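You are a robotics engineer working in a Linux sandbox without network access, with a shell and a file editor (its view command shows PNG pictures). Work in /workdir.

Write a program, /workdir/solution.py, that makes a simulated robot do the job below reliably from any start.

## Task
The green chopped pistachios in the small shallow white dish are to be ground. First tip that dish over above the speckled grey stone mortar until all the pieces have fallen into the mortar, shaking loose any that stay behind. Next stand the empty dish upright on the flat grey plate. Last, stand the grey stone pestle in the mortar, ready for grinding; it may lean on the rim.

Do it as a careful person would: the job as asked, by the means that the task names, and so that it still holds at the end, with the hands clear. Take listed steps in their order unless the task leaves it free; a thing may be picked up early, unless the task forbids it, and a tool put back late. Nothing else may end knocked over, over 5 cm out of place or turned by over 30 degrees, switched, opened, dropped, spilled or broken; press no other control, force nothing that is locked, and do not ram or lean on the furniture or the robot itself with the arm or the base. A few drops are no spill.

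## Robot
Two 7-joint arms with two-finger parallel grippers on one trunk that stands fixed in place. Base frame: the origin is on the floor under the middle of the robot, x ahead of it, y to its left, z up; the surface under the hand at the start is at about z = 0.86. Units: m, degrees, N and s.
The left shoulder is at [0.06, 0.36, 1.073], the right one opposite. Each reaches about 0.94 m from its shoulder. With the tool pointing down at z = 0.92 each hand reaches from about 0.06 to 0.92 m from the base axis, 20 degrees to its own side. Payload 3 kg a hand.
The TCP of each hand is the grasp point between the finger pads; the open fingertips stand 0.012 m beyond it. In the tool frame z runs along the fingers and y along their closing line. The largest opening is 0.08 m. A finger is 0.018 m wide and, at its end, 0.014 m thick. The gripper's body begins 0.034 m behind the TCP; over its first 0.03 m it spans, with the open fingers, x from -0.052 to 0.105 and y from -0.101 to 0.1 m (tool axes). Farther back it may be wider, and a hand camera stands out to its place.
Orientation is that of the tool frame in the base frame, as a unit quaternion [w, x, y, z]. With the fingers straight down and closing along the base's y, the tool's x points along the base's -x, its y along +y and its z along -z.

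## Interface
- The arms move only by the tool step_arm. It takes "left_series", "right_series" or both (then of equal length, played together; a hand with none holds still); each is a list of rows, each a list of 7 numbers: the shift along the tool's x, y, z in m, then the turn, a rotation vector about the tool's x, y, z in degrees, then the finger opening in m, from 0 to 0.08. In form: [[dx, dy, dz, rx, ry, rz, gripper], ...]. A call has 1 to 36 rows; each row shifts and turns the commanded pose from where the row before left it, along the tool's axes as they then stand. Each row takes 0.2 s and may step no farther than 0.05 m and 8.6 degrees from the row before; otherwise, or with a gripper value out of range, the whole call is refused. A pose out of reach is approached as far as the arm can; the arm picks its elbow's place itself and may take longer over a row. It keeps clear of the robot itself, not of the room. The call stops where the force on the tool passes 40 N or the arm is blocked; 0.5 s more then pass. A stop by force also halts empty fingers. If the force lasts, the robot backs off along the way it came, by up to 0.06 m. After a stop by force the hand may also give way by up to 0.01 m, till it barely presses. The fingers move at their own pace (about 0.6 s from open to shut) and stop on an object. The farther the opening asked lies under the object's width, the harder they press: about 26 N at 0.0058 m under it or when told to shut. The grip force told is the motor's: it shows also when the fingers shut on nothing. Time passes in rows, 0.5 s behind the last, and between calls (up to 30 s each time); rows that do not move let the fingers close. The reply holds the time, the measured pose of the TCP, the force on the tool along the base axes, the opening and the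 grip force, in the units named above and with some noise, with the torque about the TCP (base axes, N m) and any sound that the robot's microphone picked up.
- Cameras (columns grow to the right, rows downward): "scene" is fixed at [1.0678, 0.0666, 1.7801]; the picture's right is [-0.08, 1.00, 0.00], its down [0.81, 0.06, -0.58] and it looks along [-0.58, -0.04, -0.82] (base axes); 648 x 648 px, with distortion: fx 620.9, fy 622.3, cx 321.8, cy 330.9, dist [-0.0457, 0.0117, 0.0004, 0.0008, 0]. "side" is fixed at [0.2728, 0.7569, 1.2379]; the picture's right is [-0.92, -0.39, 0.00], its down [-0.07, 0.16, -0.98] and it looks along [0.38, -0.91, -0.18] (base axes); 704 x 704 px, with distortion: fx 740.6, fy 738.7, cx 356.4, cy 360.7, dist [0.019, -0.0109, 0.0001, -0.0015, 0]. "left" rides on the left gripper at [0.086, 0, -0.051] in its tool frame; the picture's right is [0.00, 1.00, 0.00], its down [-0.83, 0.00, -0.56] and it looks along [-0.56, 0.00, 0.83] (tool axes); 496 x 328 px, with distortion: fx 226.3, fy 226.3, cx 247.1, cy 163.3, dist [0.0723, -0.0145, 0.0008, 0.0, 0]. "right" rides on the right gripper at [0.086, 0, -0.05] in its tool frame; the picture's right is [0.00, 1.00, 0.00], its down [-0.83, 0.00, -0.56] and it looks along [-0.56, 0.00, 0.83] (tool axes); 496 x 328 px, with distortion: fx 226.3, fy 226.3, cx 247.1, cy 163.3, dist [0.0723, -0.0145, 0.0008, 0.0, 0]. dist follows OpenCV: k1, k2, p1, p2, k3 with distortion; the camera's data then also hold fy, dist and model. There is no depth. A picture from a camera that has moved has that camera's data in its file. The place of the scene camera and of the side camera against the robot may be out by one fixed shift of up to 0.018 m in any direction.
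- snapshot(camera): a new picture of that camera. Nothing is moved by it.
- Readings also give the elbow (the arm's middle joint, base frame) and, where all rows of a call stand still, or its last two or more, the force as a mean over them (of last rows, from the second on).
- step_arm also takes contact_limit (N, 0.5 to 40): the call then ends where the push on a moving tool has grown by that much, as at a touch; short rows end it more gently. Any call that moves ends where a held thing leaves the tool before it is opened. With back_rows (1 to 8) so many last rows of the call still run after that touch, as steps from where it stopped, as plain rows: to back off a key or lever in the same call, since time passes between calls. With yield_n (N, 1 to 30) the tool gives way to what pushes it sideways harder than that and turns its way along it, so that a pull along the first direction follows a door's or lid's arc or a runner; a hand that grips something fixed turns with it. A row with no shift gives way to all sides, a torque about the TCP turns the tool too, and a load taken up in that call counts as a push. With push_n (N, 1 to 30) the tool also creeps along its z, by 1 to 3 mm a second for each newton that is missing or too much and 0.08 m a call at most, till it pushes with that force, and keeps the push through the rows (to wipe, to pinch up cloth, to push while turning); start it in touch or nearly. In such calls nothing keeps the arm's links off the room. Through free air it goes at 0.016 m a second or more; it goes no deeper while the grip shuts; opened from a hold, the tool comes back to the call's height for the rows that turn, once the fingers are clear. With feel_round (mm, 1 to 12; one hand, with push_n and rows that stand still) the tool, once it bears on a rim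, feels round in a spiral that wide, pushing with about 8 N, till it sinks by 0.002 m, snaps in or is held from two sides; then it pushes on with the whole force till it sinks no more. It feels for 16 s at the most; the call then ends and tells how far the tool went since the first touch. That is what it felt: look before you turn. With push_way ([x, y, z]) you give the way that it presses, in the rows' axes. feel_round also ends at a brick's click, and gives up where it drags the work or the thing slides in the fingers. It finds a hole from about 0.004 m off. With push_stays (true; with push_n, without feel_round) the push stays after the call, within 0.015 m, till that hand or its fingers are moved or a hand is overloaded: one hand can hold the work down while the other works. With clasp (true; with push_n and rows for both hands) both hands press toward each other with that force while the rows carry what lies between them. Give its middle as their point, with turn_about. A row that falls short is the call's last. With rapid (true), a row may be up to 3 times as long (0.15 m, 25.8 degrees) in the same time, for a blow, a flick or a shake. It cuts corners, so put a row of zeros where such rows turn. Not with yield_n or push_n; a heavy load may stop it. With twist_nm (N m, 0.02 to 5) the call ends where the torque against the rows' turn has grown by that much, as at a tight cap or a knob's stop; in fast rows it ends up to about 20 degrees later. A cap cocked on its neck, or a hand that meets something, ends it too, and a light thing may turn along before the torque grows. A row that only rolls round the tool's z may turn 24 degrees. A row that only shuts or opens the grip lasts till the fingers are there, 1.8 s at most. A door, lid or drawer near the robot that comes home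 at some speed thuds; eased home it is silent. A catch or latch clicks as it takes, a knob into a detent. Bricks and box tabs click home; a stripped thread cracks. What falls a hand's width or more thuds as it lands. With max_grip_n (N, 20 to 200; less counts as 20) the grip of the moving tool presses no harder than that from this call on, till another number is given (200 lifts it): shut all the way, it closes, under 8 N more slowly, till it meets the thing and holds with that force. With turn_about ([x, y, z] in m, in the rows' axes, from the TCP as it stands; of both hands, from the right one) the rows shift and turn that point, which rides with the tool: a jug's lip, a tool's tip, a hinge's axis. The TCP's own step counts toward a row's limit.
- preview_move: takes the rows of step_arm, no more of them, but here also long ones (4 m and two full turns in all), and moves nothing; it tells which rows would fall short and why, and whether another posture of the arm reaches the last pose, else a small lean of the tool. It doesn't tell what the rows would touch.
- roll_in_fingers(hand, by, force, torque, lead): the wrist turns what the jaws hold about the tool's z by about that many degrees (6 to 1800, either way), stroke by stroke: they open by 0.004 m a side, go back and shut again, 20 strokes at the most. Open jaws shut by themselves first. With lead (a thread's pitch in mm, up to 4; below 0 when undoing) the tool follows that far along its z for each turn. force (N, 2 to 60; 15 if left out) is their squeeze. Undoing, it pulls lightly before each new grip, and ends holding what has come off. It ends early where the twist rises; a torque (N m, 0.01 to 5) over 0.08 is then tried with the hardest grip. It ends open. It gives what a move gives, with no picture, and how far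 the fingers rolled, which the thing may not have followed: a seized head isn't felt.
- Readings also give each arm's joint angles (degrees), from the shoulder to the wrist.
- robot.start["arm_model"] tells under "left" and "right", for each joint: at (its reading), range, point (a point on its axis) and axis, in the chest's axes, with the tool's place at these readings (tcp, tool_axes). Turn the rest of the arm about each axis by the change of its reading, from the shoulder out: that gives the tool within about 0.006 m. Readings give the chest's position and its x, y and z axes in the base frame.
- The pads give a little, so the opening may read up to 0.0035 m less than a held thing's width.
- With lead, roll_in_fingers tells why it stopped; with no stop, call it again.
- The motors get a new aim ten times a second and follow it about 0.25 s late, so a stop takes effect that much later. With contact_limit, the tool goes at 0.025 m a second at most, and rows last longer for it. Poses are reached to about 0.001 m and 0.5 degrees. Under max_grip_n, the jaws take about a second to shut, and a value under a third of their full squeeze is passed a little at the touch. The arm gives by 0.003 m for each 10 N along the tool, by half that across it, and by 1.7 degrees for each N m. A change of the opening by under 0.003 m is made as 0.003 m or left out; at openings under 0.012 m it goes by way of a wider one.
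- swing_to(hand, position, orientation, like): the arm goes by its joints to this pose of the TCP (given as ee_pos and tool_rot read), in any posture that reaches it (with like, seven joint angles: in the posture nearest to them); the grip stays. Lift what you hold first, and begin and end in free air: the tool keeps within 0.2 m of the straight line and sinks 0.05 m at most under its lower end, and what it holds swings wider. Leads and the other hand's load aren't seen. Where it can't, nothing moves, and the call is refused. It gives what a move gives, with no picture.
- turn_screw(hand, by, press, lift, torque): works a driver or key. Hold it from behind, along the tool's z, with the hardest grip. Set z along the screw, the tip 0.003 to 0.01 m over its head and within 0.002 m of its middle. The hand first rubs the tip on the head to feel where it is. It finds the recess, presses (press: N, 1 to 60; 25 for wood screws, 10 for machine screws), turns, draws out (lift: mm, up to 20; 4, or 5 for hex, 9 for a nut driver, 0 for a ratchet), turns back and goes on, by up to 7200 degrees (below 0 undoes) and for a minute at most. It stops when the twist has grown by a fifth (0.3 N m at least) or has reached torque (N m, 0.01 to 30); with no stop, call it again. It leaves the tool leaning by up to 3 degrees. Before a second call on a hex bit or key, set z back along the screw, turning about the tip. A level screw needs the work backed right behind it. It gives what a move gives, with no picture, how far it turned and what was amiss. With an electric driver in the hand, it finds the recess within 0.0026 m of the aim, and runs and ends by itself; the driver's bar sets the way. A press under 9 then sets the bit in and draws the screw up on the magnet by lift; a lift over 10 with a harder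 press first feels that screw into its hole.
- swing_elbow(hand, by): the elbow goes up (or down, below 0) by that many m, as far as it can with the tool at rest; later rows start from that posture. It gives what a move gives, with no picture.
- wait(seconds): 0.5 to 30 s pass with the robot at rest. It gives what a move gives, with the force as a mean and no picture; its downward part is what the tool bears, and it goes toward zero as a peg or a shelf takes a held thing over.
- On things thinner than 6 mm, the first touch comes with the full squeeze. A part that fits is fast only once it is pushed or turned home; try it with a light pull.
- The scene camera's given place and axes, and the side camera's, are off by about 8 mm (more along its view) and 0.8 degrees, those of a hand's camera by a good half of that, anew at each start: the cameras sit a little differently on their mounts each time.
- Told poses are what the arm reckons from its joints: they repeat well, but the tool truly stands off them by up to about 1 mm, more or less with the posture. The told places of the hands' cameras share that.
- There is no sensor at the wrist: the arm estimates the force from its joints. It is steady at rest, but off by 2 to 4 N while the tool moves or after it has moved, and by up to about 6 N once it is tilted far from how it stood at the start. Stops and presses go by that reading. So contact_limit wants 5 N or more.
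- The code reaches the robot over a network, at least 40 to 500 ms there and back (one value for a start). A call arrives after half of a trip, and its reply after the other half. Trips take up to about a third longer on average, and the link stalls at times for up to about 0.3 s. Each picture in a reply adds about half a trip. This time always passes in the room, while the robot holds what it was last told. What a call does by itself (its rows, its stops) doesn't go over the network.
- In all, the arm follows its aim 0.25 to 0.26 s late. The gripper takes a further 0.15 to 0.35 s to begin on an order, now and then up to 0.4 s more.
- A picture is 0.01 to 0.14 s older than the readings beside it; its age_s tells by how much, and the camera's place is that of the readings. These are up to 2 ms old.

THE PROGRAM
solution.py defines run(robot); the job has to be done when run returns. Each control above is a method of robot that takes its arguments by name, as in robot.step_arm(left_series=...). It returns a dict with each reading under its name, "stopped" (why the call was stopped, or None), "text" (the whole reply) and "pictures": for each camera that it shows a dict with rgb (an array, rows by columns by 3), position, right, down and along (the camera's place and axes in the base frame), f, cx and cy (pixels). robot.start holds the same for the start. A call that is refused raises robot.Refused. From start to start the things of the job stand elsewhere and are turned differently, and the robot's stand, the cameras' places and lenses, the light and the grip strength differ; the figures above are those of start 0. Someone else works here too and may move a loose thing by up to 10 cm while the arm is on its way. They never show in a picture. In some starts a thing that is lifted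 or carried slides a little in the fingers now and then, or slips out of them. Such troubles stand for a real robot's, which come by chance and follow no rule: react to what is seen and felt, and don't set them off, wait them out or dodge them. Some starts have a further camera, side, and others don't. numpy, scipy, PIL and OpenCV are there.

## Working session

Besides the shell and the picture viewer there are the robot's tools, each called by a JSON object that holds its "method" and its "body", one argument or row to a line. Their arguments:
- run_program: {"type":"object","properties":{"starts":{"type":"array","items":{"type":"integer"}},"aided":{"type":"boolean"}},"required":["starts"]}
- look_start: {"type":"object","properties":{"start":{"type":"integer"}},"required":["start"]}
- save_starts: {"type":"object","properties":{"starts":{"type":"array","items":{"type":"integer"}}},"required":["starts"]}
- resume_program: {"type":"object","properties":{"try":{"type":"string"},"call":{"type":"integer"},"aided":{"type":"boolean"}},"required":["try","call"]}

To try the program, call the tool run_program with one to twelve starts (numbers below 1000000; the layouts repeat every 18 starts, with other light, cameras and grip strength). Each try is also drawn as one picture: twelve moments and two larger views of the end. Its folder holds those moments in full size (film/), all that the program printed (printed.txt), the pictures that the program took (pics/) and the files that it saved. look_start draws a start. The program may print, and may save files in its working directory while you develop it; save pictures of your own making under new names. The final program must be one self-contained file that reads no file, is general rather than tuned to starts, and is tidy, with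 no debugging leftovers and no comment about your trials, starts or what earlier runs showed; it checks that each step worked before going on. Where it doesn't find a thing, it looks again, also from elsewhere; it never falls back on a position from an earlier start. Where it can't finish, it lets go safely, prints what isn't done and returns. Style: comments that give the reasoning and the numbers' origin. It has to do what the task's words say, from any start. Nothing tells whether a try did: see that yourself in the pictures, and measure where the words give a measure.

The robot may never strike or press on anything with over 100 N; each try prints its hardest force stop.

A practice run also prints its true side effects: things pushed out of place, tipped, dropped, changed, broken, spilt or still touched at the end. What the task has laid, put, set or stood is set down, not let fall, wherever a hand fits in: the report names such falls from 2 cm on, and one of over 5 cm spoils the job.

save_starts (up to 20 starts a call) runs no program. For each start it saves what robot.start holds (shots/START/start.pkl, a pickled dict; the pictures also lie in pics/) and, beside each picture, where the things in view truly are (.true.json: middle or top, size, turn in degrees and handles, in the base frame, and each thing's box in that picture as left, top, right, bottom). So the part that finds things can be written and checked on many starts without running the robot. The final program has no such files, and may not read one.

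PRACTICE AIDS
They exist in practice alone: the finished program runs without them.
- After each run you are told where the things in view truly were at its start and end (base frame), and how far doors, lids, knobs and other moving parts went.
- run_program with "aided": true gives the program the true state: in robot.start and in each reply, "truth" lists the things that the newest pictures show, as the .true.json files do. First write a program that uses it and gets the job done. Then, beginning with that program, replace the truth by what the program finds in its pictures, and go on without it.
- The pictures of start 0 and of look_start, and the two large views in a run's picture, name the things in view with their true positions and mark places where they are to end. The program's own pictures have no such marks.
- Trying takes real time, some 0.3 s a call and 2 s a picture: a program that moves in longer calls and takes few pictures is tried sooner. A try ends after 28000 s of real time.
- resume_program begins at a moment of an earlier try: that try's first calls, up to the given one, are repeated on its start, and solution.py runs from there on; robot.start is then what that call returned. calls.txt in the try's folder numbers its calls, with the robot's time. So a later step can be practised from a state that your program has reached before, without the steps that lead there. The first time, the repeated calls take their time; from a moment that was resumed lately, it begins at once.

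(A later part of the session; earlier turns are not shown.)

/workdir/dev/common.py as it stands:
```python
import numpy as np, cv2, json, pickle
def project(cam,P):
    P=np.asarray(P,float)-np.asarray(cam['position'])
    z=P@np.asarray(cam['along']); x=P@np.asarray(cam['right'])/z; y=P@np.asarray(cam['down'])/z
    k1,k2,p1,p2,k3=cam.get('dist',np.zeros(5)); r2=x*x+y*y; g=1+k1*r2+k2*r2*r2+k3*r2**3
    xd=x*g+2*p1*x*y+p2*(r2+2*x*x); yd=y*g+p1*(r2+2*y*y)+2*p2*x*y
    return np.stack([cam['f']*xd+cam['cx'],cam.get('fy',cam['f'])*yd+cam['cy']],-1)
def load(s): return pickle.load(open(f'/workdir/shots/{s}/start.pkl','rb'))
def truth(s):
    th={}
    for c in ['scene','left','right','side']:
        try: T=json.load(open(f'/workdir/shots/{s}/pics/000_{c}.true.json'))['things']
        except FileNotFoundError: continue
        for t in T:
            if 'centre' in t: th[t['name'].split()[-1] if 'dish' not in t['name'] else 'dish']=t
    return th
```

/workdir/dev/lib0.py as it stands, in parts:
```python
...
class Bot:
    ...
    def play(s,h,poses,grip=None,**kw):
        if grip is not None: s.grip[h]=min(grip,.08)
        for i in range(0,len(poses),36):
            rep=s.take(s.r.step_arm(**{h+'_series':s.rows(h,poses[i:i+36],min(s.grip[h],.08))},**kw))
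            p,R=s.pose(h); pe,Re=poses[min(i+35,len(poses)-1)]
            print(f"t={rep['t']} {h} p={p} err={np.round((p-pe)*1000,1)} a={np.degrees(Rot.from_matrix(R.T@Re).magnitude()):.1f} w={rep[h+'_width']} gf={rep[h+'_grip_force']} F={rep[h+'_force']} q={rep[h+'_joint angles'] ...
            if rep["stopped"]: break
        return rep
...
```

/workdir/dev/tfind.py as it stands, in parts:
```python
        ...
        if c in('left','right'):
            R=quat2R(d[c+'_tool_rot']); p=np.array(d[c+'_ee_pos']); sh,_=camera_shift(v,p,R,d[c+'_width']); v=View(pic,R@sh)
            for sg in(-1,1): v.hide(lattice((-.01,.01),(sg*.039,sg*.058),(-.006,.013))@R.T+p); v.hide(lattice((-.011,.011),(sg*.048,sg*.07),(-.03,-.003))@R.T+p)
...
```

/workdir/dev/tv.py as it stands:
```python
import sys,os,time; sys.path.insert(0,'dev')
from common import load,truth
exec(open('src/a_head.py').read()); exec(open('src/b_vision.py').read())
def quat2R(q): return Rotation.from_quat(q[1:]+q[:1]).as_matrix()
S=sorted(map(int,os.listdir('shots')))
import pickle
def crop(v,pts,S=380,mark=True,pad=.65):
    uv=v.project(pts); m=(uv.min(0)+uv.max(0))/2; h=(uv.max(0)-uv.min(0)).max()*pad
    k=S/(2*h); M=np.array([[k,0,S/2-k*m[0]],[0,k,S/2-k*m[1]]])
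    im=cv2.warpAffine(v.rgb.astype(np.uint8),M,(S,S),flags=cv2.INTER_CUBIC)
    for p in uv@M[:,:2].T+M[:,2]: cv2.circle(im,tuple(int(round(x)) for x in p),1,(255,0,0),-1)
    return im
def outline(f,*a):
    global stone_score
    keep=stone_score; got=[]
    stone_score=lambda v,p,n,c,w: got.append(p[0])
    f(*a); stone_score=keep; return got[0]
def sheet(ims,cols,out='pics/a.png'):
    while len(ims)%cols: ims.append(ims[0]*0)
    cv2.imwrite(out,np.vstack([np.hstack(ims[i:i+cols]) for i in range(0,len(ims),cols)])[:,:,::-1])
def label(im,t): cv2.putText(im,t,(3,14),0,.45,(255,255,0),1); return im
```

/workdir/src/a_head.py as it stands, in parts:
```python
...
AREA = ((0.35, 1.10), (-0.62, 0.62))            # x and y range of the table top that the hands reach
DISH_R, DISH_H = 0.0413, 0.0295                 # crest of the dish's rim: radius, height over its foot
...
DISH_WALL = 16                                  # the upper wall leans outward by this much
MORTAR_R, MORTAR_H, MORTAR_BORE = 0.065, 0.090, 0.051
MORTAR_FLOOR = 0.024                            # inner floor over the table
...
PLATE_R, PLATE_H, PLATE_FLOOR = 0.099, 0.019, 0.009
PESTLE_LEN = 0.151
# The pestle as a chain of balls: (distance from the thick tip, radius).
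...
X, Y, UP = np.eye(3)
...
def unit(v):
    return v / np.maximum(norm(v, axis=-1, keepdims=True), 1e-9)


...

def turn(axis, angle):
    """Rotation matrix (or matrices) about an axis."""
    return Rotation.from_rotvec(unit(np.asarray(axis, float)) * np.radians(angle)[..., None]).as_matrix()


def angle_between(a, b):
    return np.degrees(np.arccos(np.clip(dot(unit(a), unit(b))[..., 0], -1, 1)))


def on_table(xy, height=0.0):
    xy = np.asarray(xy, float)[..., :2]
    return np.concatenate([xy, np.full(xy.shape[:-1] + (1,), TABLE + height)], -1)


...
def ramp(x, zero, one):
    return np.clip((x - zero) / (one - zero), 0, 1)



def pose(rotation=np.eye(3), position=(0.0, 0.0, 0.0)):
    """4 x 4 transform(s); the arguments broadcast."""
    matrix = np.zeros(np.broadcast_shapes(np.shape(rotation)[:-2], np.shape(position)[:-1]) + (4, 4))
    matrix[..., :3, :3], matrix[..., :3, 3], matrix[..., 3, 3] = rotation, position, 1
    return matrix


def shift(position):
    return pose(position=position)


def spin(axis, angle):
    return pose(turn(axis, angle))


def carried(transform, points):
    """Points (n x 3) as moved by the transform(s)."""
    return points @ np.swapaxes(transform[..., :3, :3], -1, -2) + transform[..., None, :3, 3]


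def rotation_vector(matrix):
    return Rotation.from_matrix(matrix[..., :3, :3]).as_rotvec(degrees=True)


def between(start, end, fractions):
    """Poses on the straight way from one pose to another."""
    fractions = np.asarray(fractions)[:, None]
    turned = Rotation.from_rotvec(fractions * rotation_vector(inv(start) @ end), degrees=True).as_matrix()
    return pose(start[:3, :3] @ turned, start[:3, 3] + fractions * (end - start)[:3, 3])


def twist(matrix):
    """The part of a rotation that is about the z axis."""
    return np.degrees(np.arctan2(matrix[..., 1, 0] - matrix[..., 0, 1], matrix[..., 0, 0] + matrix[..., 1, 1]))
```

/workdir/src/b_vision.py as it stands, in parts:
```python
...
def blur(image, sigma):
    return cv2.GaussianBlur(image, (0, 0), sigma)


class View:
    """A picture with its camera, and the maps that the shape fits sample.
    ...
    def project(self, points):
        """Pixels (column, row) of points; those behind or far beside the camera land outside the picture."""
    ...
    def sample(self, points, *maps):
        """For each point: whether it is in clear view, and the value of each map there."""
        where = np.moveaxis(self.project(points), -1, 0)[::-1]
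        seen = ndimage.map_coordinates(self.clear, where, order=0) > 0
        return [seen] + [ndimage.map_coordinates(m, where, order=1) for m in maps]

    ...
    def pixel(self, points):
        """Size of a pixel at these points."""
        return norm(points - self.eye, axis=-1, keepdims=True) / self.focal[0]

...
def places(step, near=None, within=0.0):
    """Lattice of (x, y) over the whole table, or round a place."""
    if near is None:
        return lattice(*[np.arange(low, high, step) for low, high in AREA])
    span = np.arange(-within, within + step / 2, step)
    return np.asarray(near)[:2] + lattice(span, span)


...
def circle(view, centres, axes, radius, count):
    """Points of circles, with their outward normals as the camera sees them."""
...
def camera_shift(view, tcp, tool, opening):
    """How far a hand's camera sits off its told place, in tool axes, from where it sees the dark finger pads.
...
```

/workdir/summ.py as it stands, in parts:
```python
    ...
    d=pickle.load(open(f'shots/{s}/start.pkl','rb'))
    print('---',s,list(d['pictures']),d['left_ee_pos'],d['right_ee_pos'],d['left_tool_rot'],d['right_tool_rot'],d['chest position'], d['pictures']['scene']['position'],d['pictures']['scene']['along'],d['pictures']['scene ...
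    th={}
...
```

```bash
cd /workdir; cat > src/c_arm.py <<'EOF'


# ---------------------------------------------------------------- the arms

# The hand as balls (x, y, z, radius) in the tool frame, from the gripper's data and the arm's looks.
FINGER = np.array([(0, 0.007, 0.003, 0.010), (0, 0.009, -0.010, 0.011), (0, 0.018, -0.026, 0.012)])
FINGERS = 2 * len(FINGER)
HAND = np.array([(0, y, -0.066, 0.033) for y in (-0.072, -0.036, 0, 0.036, 0.072)]
                + [(0, -0.086, -0.050, 0.017), (0, 0.086, -0.050, 0.017), (-0.034, 0, -0.054, 0.024),
                   (0.086, 0, -0.055, 0.026), (0.050, 0, -0.075, 0.016),                      # camera and its stalk
                   (0, 0, -0.130, 0.070), (0, 0, -0.190, 0.055), (0, 0, -0.250, 0.052)])      # wrist
# The forearm: (share of the way from wrist to elbow, offset toward the robot's middle, radius).
FOREARM = np.array([(0, -0.005, 0.055), (0, 0.075, 0.058), (0.22, 0.080, 0.045), (0.45, 0.045, 0.065),
                    (0.70, 0, 0.070), (1, 0, 0.100)])

DOWN = pose(np.diag([-1.0, 1.0, -1.0]))         # the tool pointing straight down
OPEN = 0.08
BRISK, STEADY, GENTLE = (0.04, 8), (0.02, 6), (0.006, 3)      # paces: m and degrees a row of 0.2 s
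TOUCH = 7                                       # N; the force reading is off by up to 4 N while the arm moves


class Trouble(Exception):
    """A step did not go as planned.  It is tried again from what can then be seen."""


class Arm:
    """One arm: a model of it to plan with, and its moves."""

    def __init__(self, robot, side):
        self.robot, self.side = robot, side
        model = robot.start['arm_model'][side]
        chest = pose(np.transpose(robot.start['chest axes']), robot.start['chest position'])
        self.axes = unit(model['axis'] @ chest[:3, :3].T)
        self.points = carried(chest, np.array(model['point']))
        self.tool = chest @ pose(Rotation.from_matrix(np.transpose(model['tool_axes'])).as_matrix(), model['tcp'])
        self.zero = np.array(model['at'])
        self.low, self.high = np.array(model['range']).T
        # The arm is stretched where joint 4 reads 26, and the wrist loses a freedom where joint 6 reads 0.
        self.low[[3, 5]] = 27, 6
        self.shoulder = self.points[0]
        self.inward = -np.sign(self.shoulder[1])
        self.note(robot.start)
        self.aim = self.pose                    # rows count from the commanded pose, not the measured one
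        self.opening = min(self.width, OPEN)
        self.rest = self.pose
        self.camera_shift = np.zeros(3)

    def note(self, reply):
        quaternion = np.roll(reply[self.side + '_tool_rot'], -1)
        self.pose = pose(Rotation.from_quat(quaternion).as_matrix(), reply[self.side + '_ee_pos'])
        self.joints = np.array(reply[self.side + '_joint angles'])
        self.width = reply[self.side + '_width']

    def links(self, joints):
        """How each link has moved since the start, for joint angles (..., 7)."""
        rotations = turn(self.axes, (joints - self.zero).reshape(-1, 7))
        steps = pose(rotations, self.points - (rotations @ self.points[..., None])[..., 0])
        return np.stack(list(itertools.accumulate(np.swapaxes(steps, 0, 1), np.matmul)), 1).reshape(joints.shape + (4, 4))

    def solve(self, goals, joints, rounds):
        """Joint angles for tool poses by damped least squares, and how far each misses (0.2 m count as 1 rad).

        Joint 3 stays, and so the elbow stays up; the real arm, which may also swing its elbow, can do no less.
        """
        for _ in range(rounds):
            links = self.links(joints)
            tool = links[:, -1] @ self.tool
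            miss = np.hstack([(goals - tool)[:, :3, 3], 0.2 * np.radians(rotation_vector(goals @ inv(tool)))])
            axes = (links[..., :3, :3] @ self.axes[..., None])[..., 0]
            levers = tool[:, None, :3, 3] - carried(links, self.points[:, None])[..., 0, :]
            effect = np.concatenate([np.cross(axes, levers), 0.2 * axes], -1)
            effect[:, 2] = 0
            step = np.degrees(effect @ np.linalg.solve(np.swapaxes(effect, 1, 2) @ effect + 1e-4 * np.eye(6), miss[..., None]))[..., 0]
            joints = joints + step / np.maximum(np.abs(step).max(1, keepdims=True) / 25, 1)
            joints[:, :6] = np.clip(joints[:, :6], self.low[:6], self.high[:6])
        return joints, norm(miss, axis=1)

    def postures(self, paths, joints=None):
        """Joint angles along tool paths (n x k poses), and a cost for each that grows near the joints' limits."""
        if joints is None:
            joints = np.tile(self.zero * [1, 1, 0, 1, 0, 1, 1], (len(paths), 1))
            seed = self.links(joints[:1])[0, -1] @ self.tool
            joints[:, 6] += twist(inv(seed) @ paths[:, 0]) * np.sign(self.axes[6] @ self.tool[:3, 2])
            joints, _ = self.solve(paths[:, 0], joints, 10)
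            middle = (self.low[6] + self.high[6]) / 2
            joints[:, 6] = (joints[:, 6] - middle + 180) % 360 - 180 + middle
        else:
            joints = np.tile(joints, (len(paths), 1))
        postures, costs = [], np.zeros(len(paths))
        for goals in np.swapaxes(paths, 0, 1):
            joints, miss = self.solve(goals, joints, 7)
            margin = np.minimum(joints - self.low, self.high - joints).min(1)
            costs = np.maximum(costs, np.where((miss > 0.001) | (margin < 0), np.inf, np.exp(-margin.clip(0) / 15)))
            postures.append(joints)
        return np.stack(postures, 1), costs

    def balls(self, joints, opening):
        """The hand and forearm as centres (..., m, 3) and radii (m); the fingers come first."""
        finger = FINGER + [0, opening / 2, 0, 0]
        hand = np.concatenate([finger, finger * [1, -1, 1, 1], HAND])
        links = self.links(joints)
        wrist, elbow, beside = np.moveaxis(
            carried(links[..., 4, :, :], np.array([self.points[5], self.points[3], self.points[5] + self.axes[5]]))[..., None, :], -3, 0)
        elbow = carried(links[..., 3, :, :], self.points[3:4])
        forearm = wrist + FOREARM[:, :1] * (elbow - wrist) + FOREARM[:, 1:2] * (beside - wrist) * self.inward
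        return (np.concatenate([carried(links[..., 6, :, :] @ self.tool, hand[:, :3]), forearm], -2),
                np.concatenate([hand[:, 3], FOREARM[:, 2]]))

    def body(self):
        """The balls as the arm now stands; the measured pose takes the model's error out."""
        centres, radii = self.balls(self.joints, self.width)
        return carried(self.pose @ inv(self.links(self.joints)[-1] @ self.tool), centres), radii

    def ways_to(self, goal, height):
        """Two ways to a pose at no less than a height, which turn about the vertical in either sense."""
        start, end = (shift(UP * max(height - p[2, 3], 0)) @ p for p in (self.aim, goal))
        fractions = np.linspace(0, 1, 10)
        short = twist(end @ inv(start))
        ways = []
        for angle in (short, short - np.copysign(360, short)):
            way = between(start, pose(turn(UP, -angle) @ end[:3, :3], end[:3, 3]), fractions)
            way[:, :3, :3] = turn(UP, angle * fractions) @ way[:, :3, :3]
            ways.append(way)
        return np.array(ways)

    def rows(self, poses):
        steps = inv(np.concatenate([[self.aim], poses[:-1]])) @ poses
        return {self.side + '_series': np.column_stack([steps[:, :3, 3], rotation_vector(steps), np.full(len(steps), self.opening)]).tolist()}

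    def reaches(self, poses):
        """The robot's own word on a path."""
        try:
            return 'fall short' not in self.robot.preview_move(**self.rows(poses))['text']
        except self.robot.Refused:
            return False

    def play(self, poses, **options):
        """One row for each pose; gives the reason if the call was stopped."""
        reply = self.robot.step_arm(**self.rows(poses), **options)
        self.note(reply)
        short = norm((self.pose - poses[-1])[:3, 3]) > 0.006 or norm(rotation_vector(inv(self.pose) @ poses[-1])) > 4
        self.aim = self.pose if reply['stopped'] or short else poses[-1]
        return reply['stopped'] or ('it fell short' if short else None)

    def move(self, keys, pace, **options):
        """Go through key poses in straight lines; gives the reason if the arm was stopped."""
        poses = []
        for start, end in itertools.pairwise([self.aim, *np.reshape(keys, (-1, 4, 4))]):
            rows = max(norm((end - start)[:3, 3]) / pace[0], norm(rotation_vector(inv(start) @ end)) / pace[1])
            count = int(np.ceil(rows - 1e-3))
            poses += list(between(start, end, np.arange(1, count + 1) / count)) if count else []
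        for first in range(0, len(poses), 36):
            stopped = self.play(np.array(poses[first:first + 36]), **options)
            if stopped:
                return stopped
        return None

    def go(self, keys, pace, **options):
        stopped = self.move(keys, pace, **options)
        if stopped:
            raise Trouble(f'the {self.side} arm stopped: {stopped}')

    def grip(self, opening):
        self.opening = opening
        self.play(self.aim[None])
EOF
python3 - <<'EOF'
import sys; sys.path.insert(0,'/workdir/dev')
import os; os.chdir('/workdir')
exec(open('dev/tv.py').read()); exec(open('src/c_arm.py').read())
class R: pass
r=R(); r.start=load(0)
a=Arm(r,'left')
np.set_printoptions(precision=3,suppress=True,linewidth=150)
for q,p in [([23.3, -7.0, 11.7, 138.3, -2.6, 33.6, 103.0],[0.4919,0.0615,1.0267]),([8.7, 19.5, -6.0, 132.6, 102.7, 118.6, 40.6],[0.5169,0.1167,1.0783]),([17.3, 36.3, 6.4, 92.4, -5.5, 36.6, 91.7],[0.7445,0.0718,0.927])]:
    q=np.array(q); T=a.links(q)[-1]@a.tool; print(T[:3,3]-p)
    t=time.time(); print(a.postures(np.tile(T,(1,1,1,1)))); print(time.time()-t)
    c,rad=a.balls(q,0.003); print(c[-6:], (c[:,2]-rad).min())
t=time.time(); a.postures(np.tile(T,(1000,8,1,1))); print(time.time()-t)
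EOF
```

```text
Traceback (most recent call last):
  File "<stdin>", line 9, in <module>
  File "<string>", line 56, in links
  File "<string>", line 62, in turn
  File "scipy/spatial/transform/_rotation.pyx", line 1280, in scipy.spatial.transform._rotation.Rotation.from_rotvec
ValueError: Expected `rot_vec` to have shape (3,) or (N, 3), got (1, 7, 3)
```

```bash
cd /workdir; python3 - <<'EOF'
s=open('src/a_head.py').read()
old=s[s.index('def turn(axis'):s.index('def angle_between')]
new='''def turn(axis, angle):
    """Rotation matrix (or matrices) about an axis, by Rodrigues' formula."""
    cross = np.cross(np.eye(3), unit(np.asarray(axis, float))[..., None, :])
    angle = np.radians(angle)[..., None, None]
    return np.eye(3) + np.sin(angle) * cross + (1 - np.cos(angle)) * (cross @ cross)


'''
s=s.replace(old,new); open('src/a_head.py','w').write(s)
s=open('src/c_arm.py').read()
old=s[s.index('        rotations = turn(self.axes, (joints'):s.index('    def solve')]
new='''        rotations = turn(self.axes, joints - self.zero)
        steps = pose(rotations, self.points - (rotations @ self.points[..., None])[..., 0])
        return np.stack(list(itertools.accumulate(np.moveaxis(steps, -3, 0), np.matmul)), -3)

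'''
s=s.replace(old,new)
old=s[s.index('        wrist, elbow, beside = '):s.index('        return (np.concatenate([carried(links[..., 6')]
new='''        elbow = carried(links[..., 3, :, :], self.points[3:4])
        wrist = carried(links[..., 4, :, :], self.points[5:6])
        inward = links[..., 4, None, :3, :3] @ self.axes[5] * self.inward
        forearm = wrist + FOREARM[:, :1] * (elbow - wrist) + FOREARM[:, 1:2] * inward
'''
s=s.replace(old,new)
open('src/c_arm.py','w').write(s)
EOF
cat > dev/t2.py <<'EOF'
exec(open('dev/tv.py').read()); exec(open('src/c_arm.py').read())
class R: pass
r=R(); r.start=load(0)
a=Arm(r,'left')
np.set_printoptions(precision=3,suppress=True,linewidth=150)
print(turn(UP,90.)@X)
for q,p in [([23.3, -7.0, 11.7, 138.3, -2.6, 33.6, 103.0],[0.4919,0.0615,1.0267]),([8.7, 19.5, -6.0, 132.6, 102.7, 118.6, 40.6],[0.5169,0.1167,1.0783]),([17.3, 36.3, 6.4, 92.4, -5.5, 36.6, 91.7],[0.7445,0.0718,0.927])]:
    q=np.array(q); T=a.links(q)[-1]@a.tool; print(T[:3,3]-p)
    t=time.time(); print(a.postures(np.tile(T,(1,1,1,1)))); print(time.time()-t)
    c,rad=a.balls(q,0.003); print(c[-6:], (c[:,2]-rad).min())
t=time.time(); a.postures(np.tile(T,(1000,8,1,1))); print(time.time()-t)
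# overlay
ims=[]
for s in (0,5):
    d=load(s); r.start=d
    for cam in('scene','side'):
        v=View(d['pictures'][cam]); im=v.rgb.astype(np.uint8).copy()
        for side in('left','right'):
            a=Arm(r,side); c,rad=a.body()
            for p,rr in zip(c,rad):
                u=v.project(p[None])[0]
                if abs(u).max()<2000: cv2.circle(im,tuple(int(x) for x in u),int(rr/v.pixel(p)[0]),(255,0,0),1)
        ims.append(cv2.resize(im,(648,648)))
sheet(ims,2)
EOF
python3 dev/t2.py
```

```text
[0. 1. 0.]
[0.    0.001 0.   ]
(array([[[ 34.992,  -6.848,   0.   , 138.269,  -5.101,  33.691, 104.789]]]), array([0.388]))
0.0035953521728515625
[[0.378 0.14  1.204]
 [0.331 0.076 1.2  ]
 [0.265 0.114 1.242]
 [0.221 0.187 1.288]
 [0.177 0.271 1.339]
 [0.092 0.328 1.396]] 1.0118576545899123
[-0.  0. -0.]
(array([[[  2.892,  19.418,   0.   , 132.515, 101.475, 116.93 ,  40.272]]]), array([0.063]))
0.003100156784057617
[[0.491 0.337 1.041]
 [0.561 0.35  1.078]
 [0.509 0.351 1.147]
 [0.421 0.346 1.199]
 [0.318 0.34  1.253]
 [0.242 0.341 1.343]] 0.9052434752497484
[0.    0.    0.001]
(array([[[22.781, 36.11 ,  0.   , 92.446,  0.5  , 36.472, 88.161]]]), array([0.131]))
0.002929210662841797
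[[0.622 0.135 1.105]
 [0.587 0.063 1.104]
 [0.514 0.091 1.142]
 [0.456 0.156 1.183]
 [0.395 0.232 1.227]
 [0.299 0.276 1.279]] 0.9124227879881571
0.22025442123413086
```

View /workdir/pics/a.png

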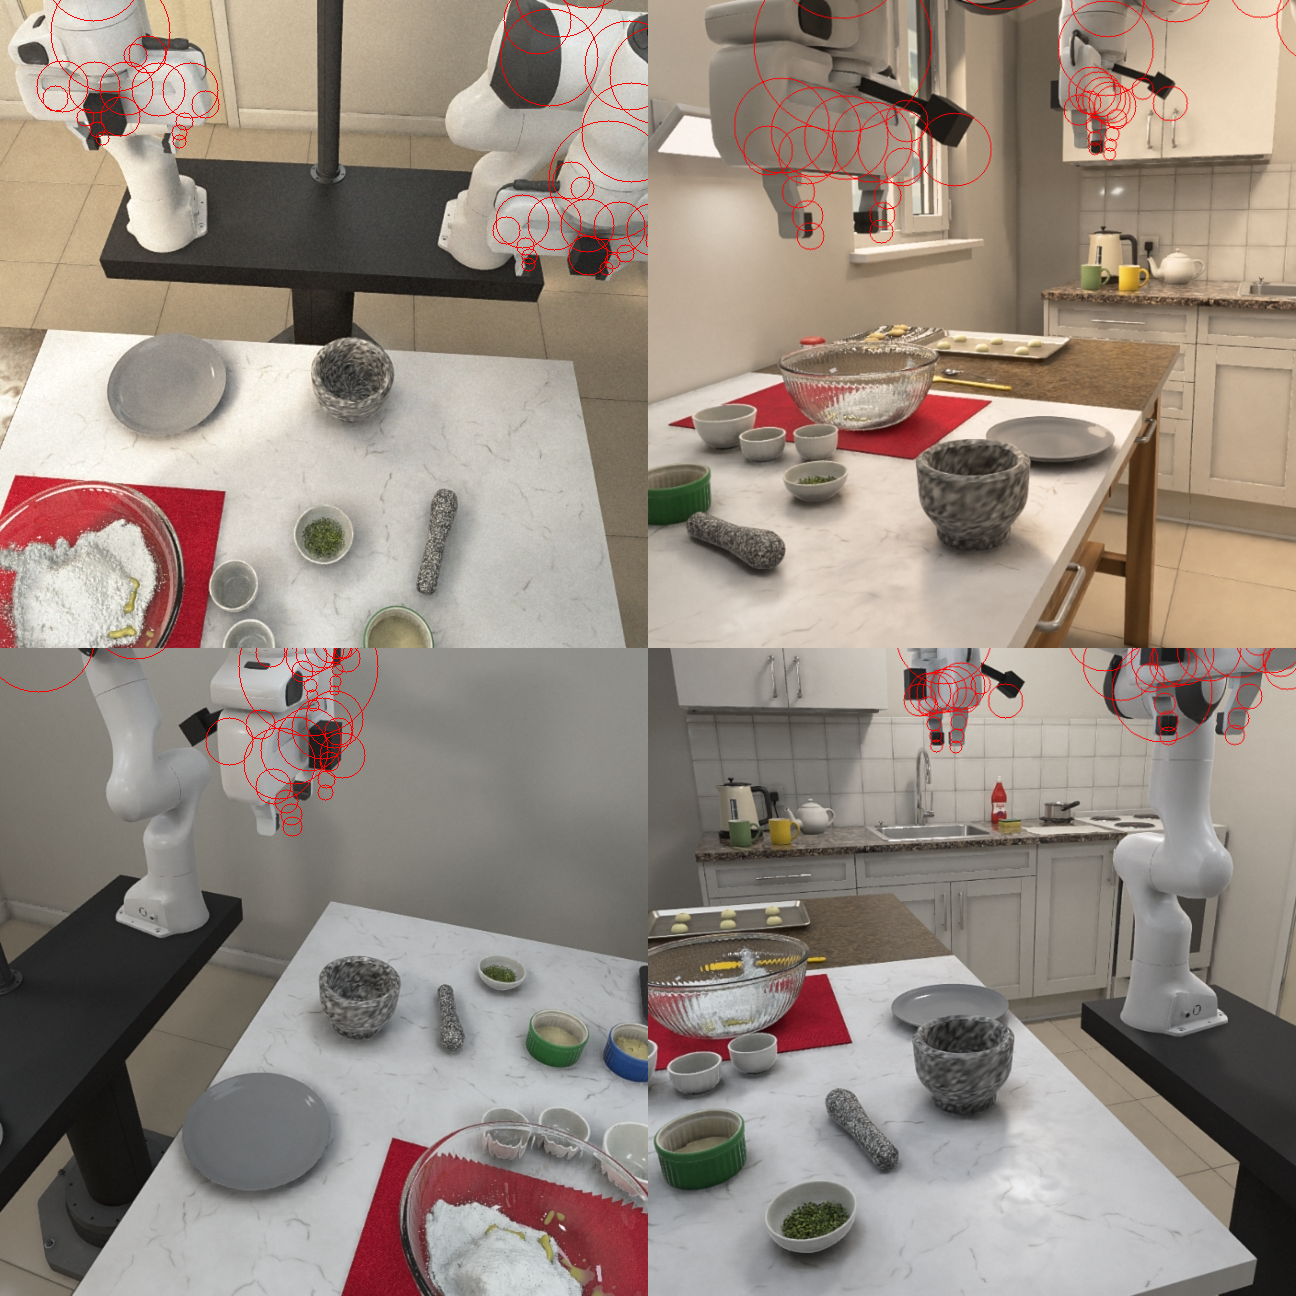

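```bash
cd /workdir; cat > dev/t3.py <<'EOF'
exec(open('dev/tv.py').read()); exec(open('src/c_arm.py').read())
class R: pass
r=R()
cells=on_table(places(.005)); shape=[len(np.arange(a,b,.005)) for a,b in AREA]; cells=cells.reshape(*shape,3)
ims=[]
for s in map(int,sys.argv[1:]):
    d=load(s); r.start=d
    for cam in('left','right'):
        a=Arm(r,cam); pic=d['pictures'][cam]; v=View(pic)
        sh,_=camera_shift(v,a.pose[:3,3],a.pose[:3,:3],a.width); v=View(pic,a.pose[:3,:3]@sh)
        seen,plain,red,green,blue=v.sample(cells,v.plain,*np.moveaxis(v.rgb,-1,0))
        im=np.stack([red,green,blue],-1).astype(np.uint8)
        edge=ramp(np.hypot(*np.gradient(blur(cv2.medianBlur(v.raw,5),1.0))),.02,.045)
        _,e=v.sample(cells,np.maximum(edge,1-v.grey))
        m=np.stack([(1-plain)*255,e*255,e*255],-1).astype(np.uint8)*seen[...,None]
        ims+= [cv2.resize(x[::-1,::-1],None,fx=2,fy=2) for x in (im,m)]
sheet(ims,4)
EOF
python3 dev/t3.py 0 9 12 16 22
```

```text
(no output)
```

View /workdir/pics/a.png

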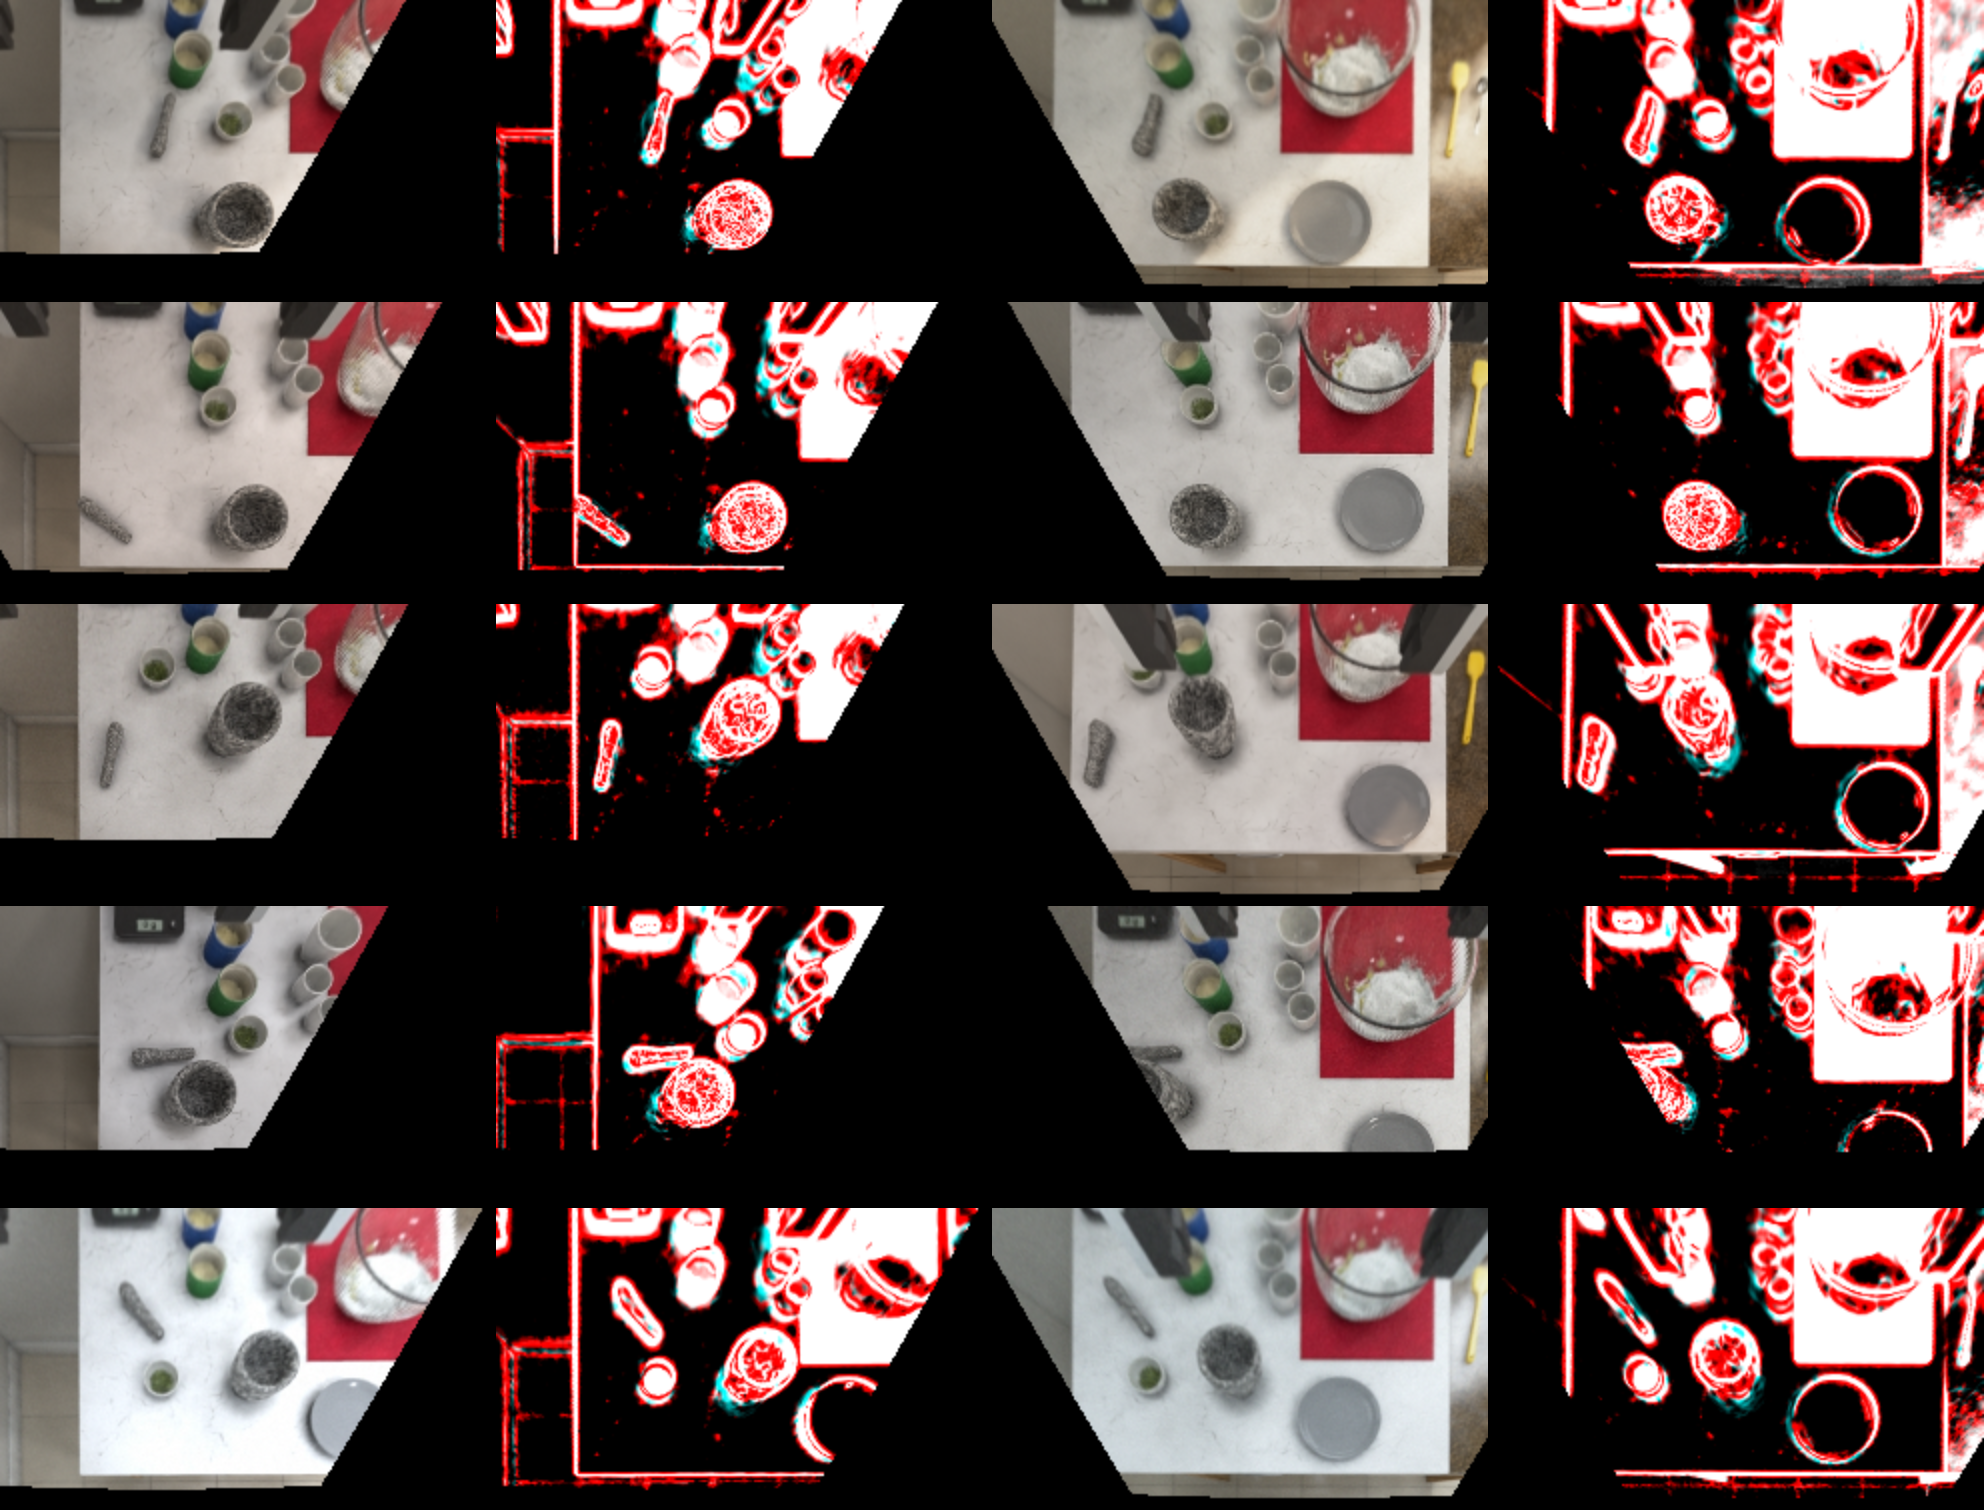

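```bash
cd /workdir; python3 - <<'EOF'
s=open('src/a_head.py').read()
old=s[s.index('PESTLE_LEN ='):s.index('PAD = ')]
new='''# The pestle is 0.151 long.  As a chain of balls: (distance from the middle of its bulb, radius).
PESTLE_BALLS = np.array([(0.000, 0.0190), (0.009, 0.0193), (0.021, 0.0180), (0.033, 0.0160), (0.045, 0.0143),
                         (0.057, 0.0135), (0.069, 0.0135), (0.081, 0.0138), (0.093, 0.0142), (0.105, 0.0146),
                         (0.118, 0.0143)])
BULB = 0.0195                                   # height of the bulb's middle over what it rests on
PESTLE_MIDDLE, PESTLE_BALANCE = 0.0565, 0.048   # from the bulb to half its length, and to where it balances
PESTLE_SLOPE = 2.4                              # a lying pestle's axis dips so much toward the thin end

'''
s=s.replace(old,new)
s+='''

def combine(*choices):
    """All products that take one transform from each choice."""
    products = np.eye(4)[None]
    for choice in choices:
        products = (products[:, None] @ np.reshape(choice, (-1, 4, 4))).reshape(-1, 4, 4)
    return products


# Each thing has a frame.  Mortar and plate: at the middle of the foot.  Dish: at the middle of the rim, with x
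# away from the grip.  Pestle: in the bulb, with x along the shaft.  At rest they lie so over their spot:
RESTING = {'mortar': pose(), 'plate': pose(), 'dish': shift(UP * DISH_H),
           'pestle': shift([-PESTLE_MIDDLE, 0, BULB]) @ spin(Y, PESTLE_SLOPE)}
# Upright cylinders that enclose them: (x, y, z of the top, radius).
COLUMNS = {'mortar': np.array([(0, 0, MORTAR_H, MORTAR_R)]), 'plate': np.array([(0, 0, PLATE_H, PLATE_R)]),
           'dish': np.array([(0, 0, 0, DISH_R + 0.001)]), 'pestle': PESTLE_BALLS @ [(1, 0, 0, 0), (0, 0, 1, 1)]}
'''
open('src/a_head.py','w').write(s)
EOF
cat > src/d_paths.py <<'EOF'


# ---------------------------------------------------------------- grips and paths

# A path is a row of key poses of the held thing (or of the empty tool) in the frame of the thing it leads to.
# The functions give many paths that differ in ways which are all the same to the task, but not to the arm.
YAWS = spin(UP, np.arange(0.0, 360, 15))[:, None]

# The dish is wider than the jaws open, so they pinch its wall, leaning as the wall does, and only just deep
# enough for the pads to bear: the inner finger then stays over the pieces.  A sideways lean adds reach.
DISH_GRIPS = combine(shift([-DISH_R, 0, 0.0015]), spin(Y, -DISH_WALL), spin(UP, [90, -90]), DOWN, spin(Y, [0, -18, 18]))
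# The pinch holds only about 0.05 N m, so the pestle swings in it like in a hinge.  Taken near its thin end (no
# more of which may stick out than fits under the palm), it hangs bulb down by itself.
PESTLE_GRIPS = combine(shift([(0.100, 0, 0.003), (0.092, 0, 0.003)]), spin(Y, [0, 8, -8, 16, -15, 24]),
                       spin(UP, [180, 0]), DOWN)
# Taken where it balances it stays level, which serves to fetch it from the edge of the reach.
LEVEL_GRIPS = combine(shift([PESTLE_BALANCE, 0, 0.004]), spin(Y, [0, 10, -10, 18, -18]), spin(X, [0, 12, -12]),
                      spin(UP, [180, 0]), DOWN)
OPENINGS = {'dish': 0.018, 'pestle': 0.056}                     # on the way in and out
WIDTHS = {'dish': (0.0012, 0.0055), 'pestle': (0.021, 0.034)}   # what a good grip reads; the pads give by 0.003

# Tipping: (angle, the lip's place ahead of the mortar's middle, its height over the rim).  The lip stays as low
# as the foot of the dish, and later the palm, allow, and a little short because the pieces fall forward.
TIPPING = np.array([(0, 0.030, 0.065), (25, 0.015, 0.045), (50, 0.0, 0.032), (70, -0.008, 0.025), (90, -0.010, 0.025),
                    (105, -0.010, 0.040), (118, -0.008, 0.054), (128, -0.005, 0.070)])
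LAST_LOOK = 3                                   # index of the last angle at which no piece moves yet
PESTLE_LEAN = 32                                # from the mortar's shape, the shaft meets the rim at 36


def back(distance):
    """A step back along the fingers."""
    return shift(UP * -distance)


def dish_takings(grip):
    return YAWS @ np.array([grip @ back(0.13), grip @ back(0.035), grip])


def pestle_takings(grip):
    return np.array([[grip @ back(0.14), grip @ back(0.05), grip]])


def pourings(_):
    """The lip opposite the grip goes down: no finger is in the way, and the weight does not twist the pinch."""
    angle, ahead, height = TIPPING.T
    return YAWS @ shift(np.outer(ahead, X) + np.outer(MORTAR_H + height, UP)) @ spin(Y, angle) @ shift(X * -DISH_R)


def settings(name, height=0.0, short=0.0):
    """Down onto a surface at this height, from the side of the grip, and so much short of the middle."""
    return YAWS @ shift([(-short - 0.03, 0, height + 0.12), (-short, 0, height + 0.025), (-short, 0, height)]) @ RESTING[name]


def platings(_):
    """The plate's floor is flat to 0.055 m from its middle, so the foot may stand 0.02 m off to spare reach."""
    return np.concatenate([settings('dish', PLATE_FLOOR), settings('dish', PLATE_FLOOR, 0.02)])


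def standings(hang):
    """The bulb goes straight down to the floor as the pestle hangs (so far off plumb), then it leans on the rim."""
    heights = np.array([MORTAR_H + 0.03, MORTAR_FLOOR + 0.03, MORTAR_FLOOR, MORTAR_FLOOR]) + BULB
    return YAWS @ shift(np.outer(heights, UP)) @ spin(Y, np.array([hang, hang, hang, PESTLE_LEAN]) - 90)


def lookouts(distances, slants):
    """Tool poses from which the camera sees the origin, at 28 degrees from the fingers and so clear of them."""
    return combine(YAWS[::2], spin(Y, slants), shift(np.outer(distances, UP)), spin(Y, -28), spin(UP, 180), DOWN,
                   shift(-CAMERA))[:, None]
EOF
python3 - <<'EOF'
s=open('/workdir/src/c_arm.py').read()
s=s.replace("DOWN = pose(","CAMERA = np.array([0.086, 0, -0.051])\nDOWN = pose(")
s=s.replace("(0.086, 0, -0.055, 0.026), (0.050, 0, -0.075, 0.016),","(0.090, 0, -0.059, 0.026), (0.050, 0, -0.080, 0.016),")
open('/workdir/src/c_arm.py','w').write(s)
EOF
```

```text
(no output)
```

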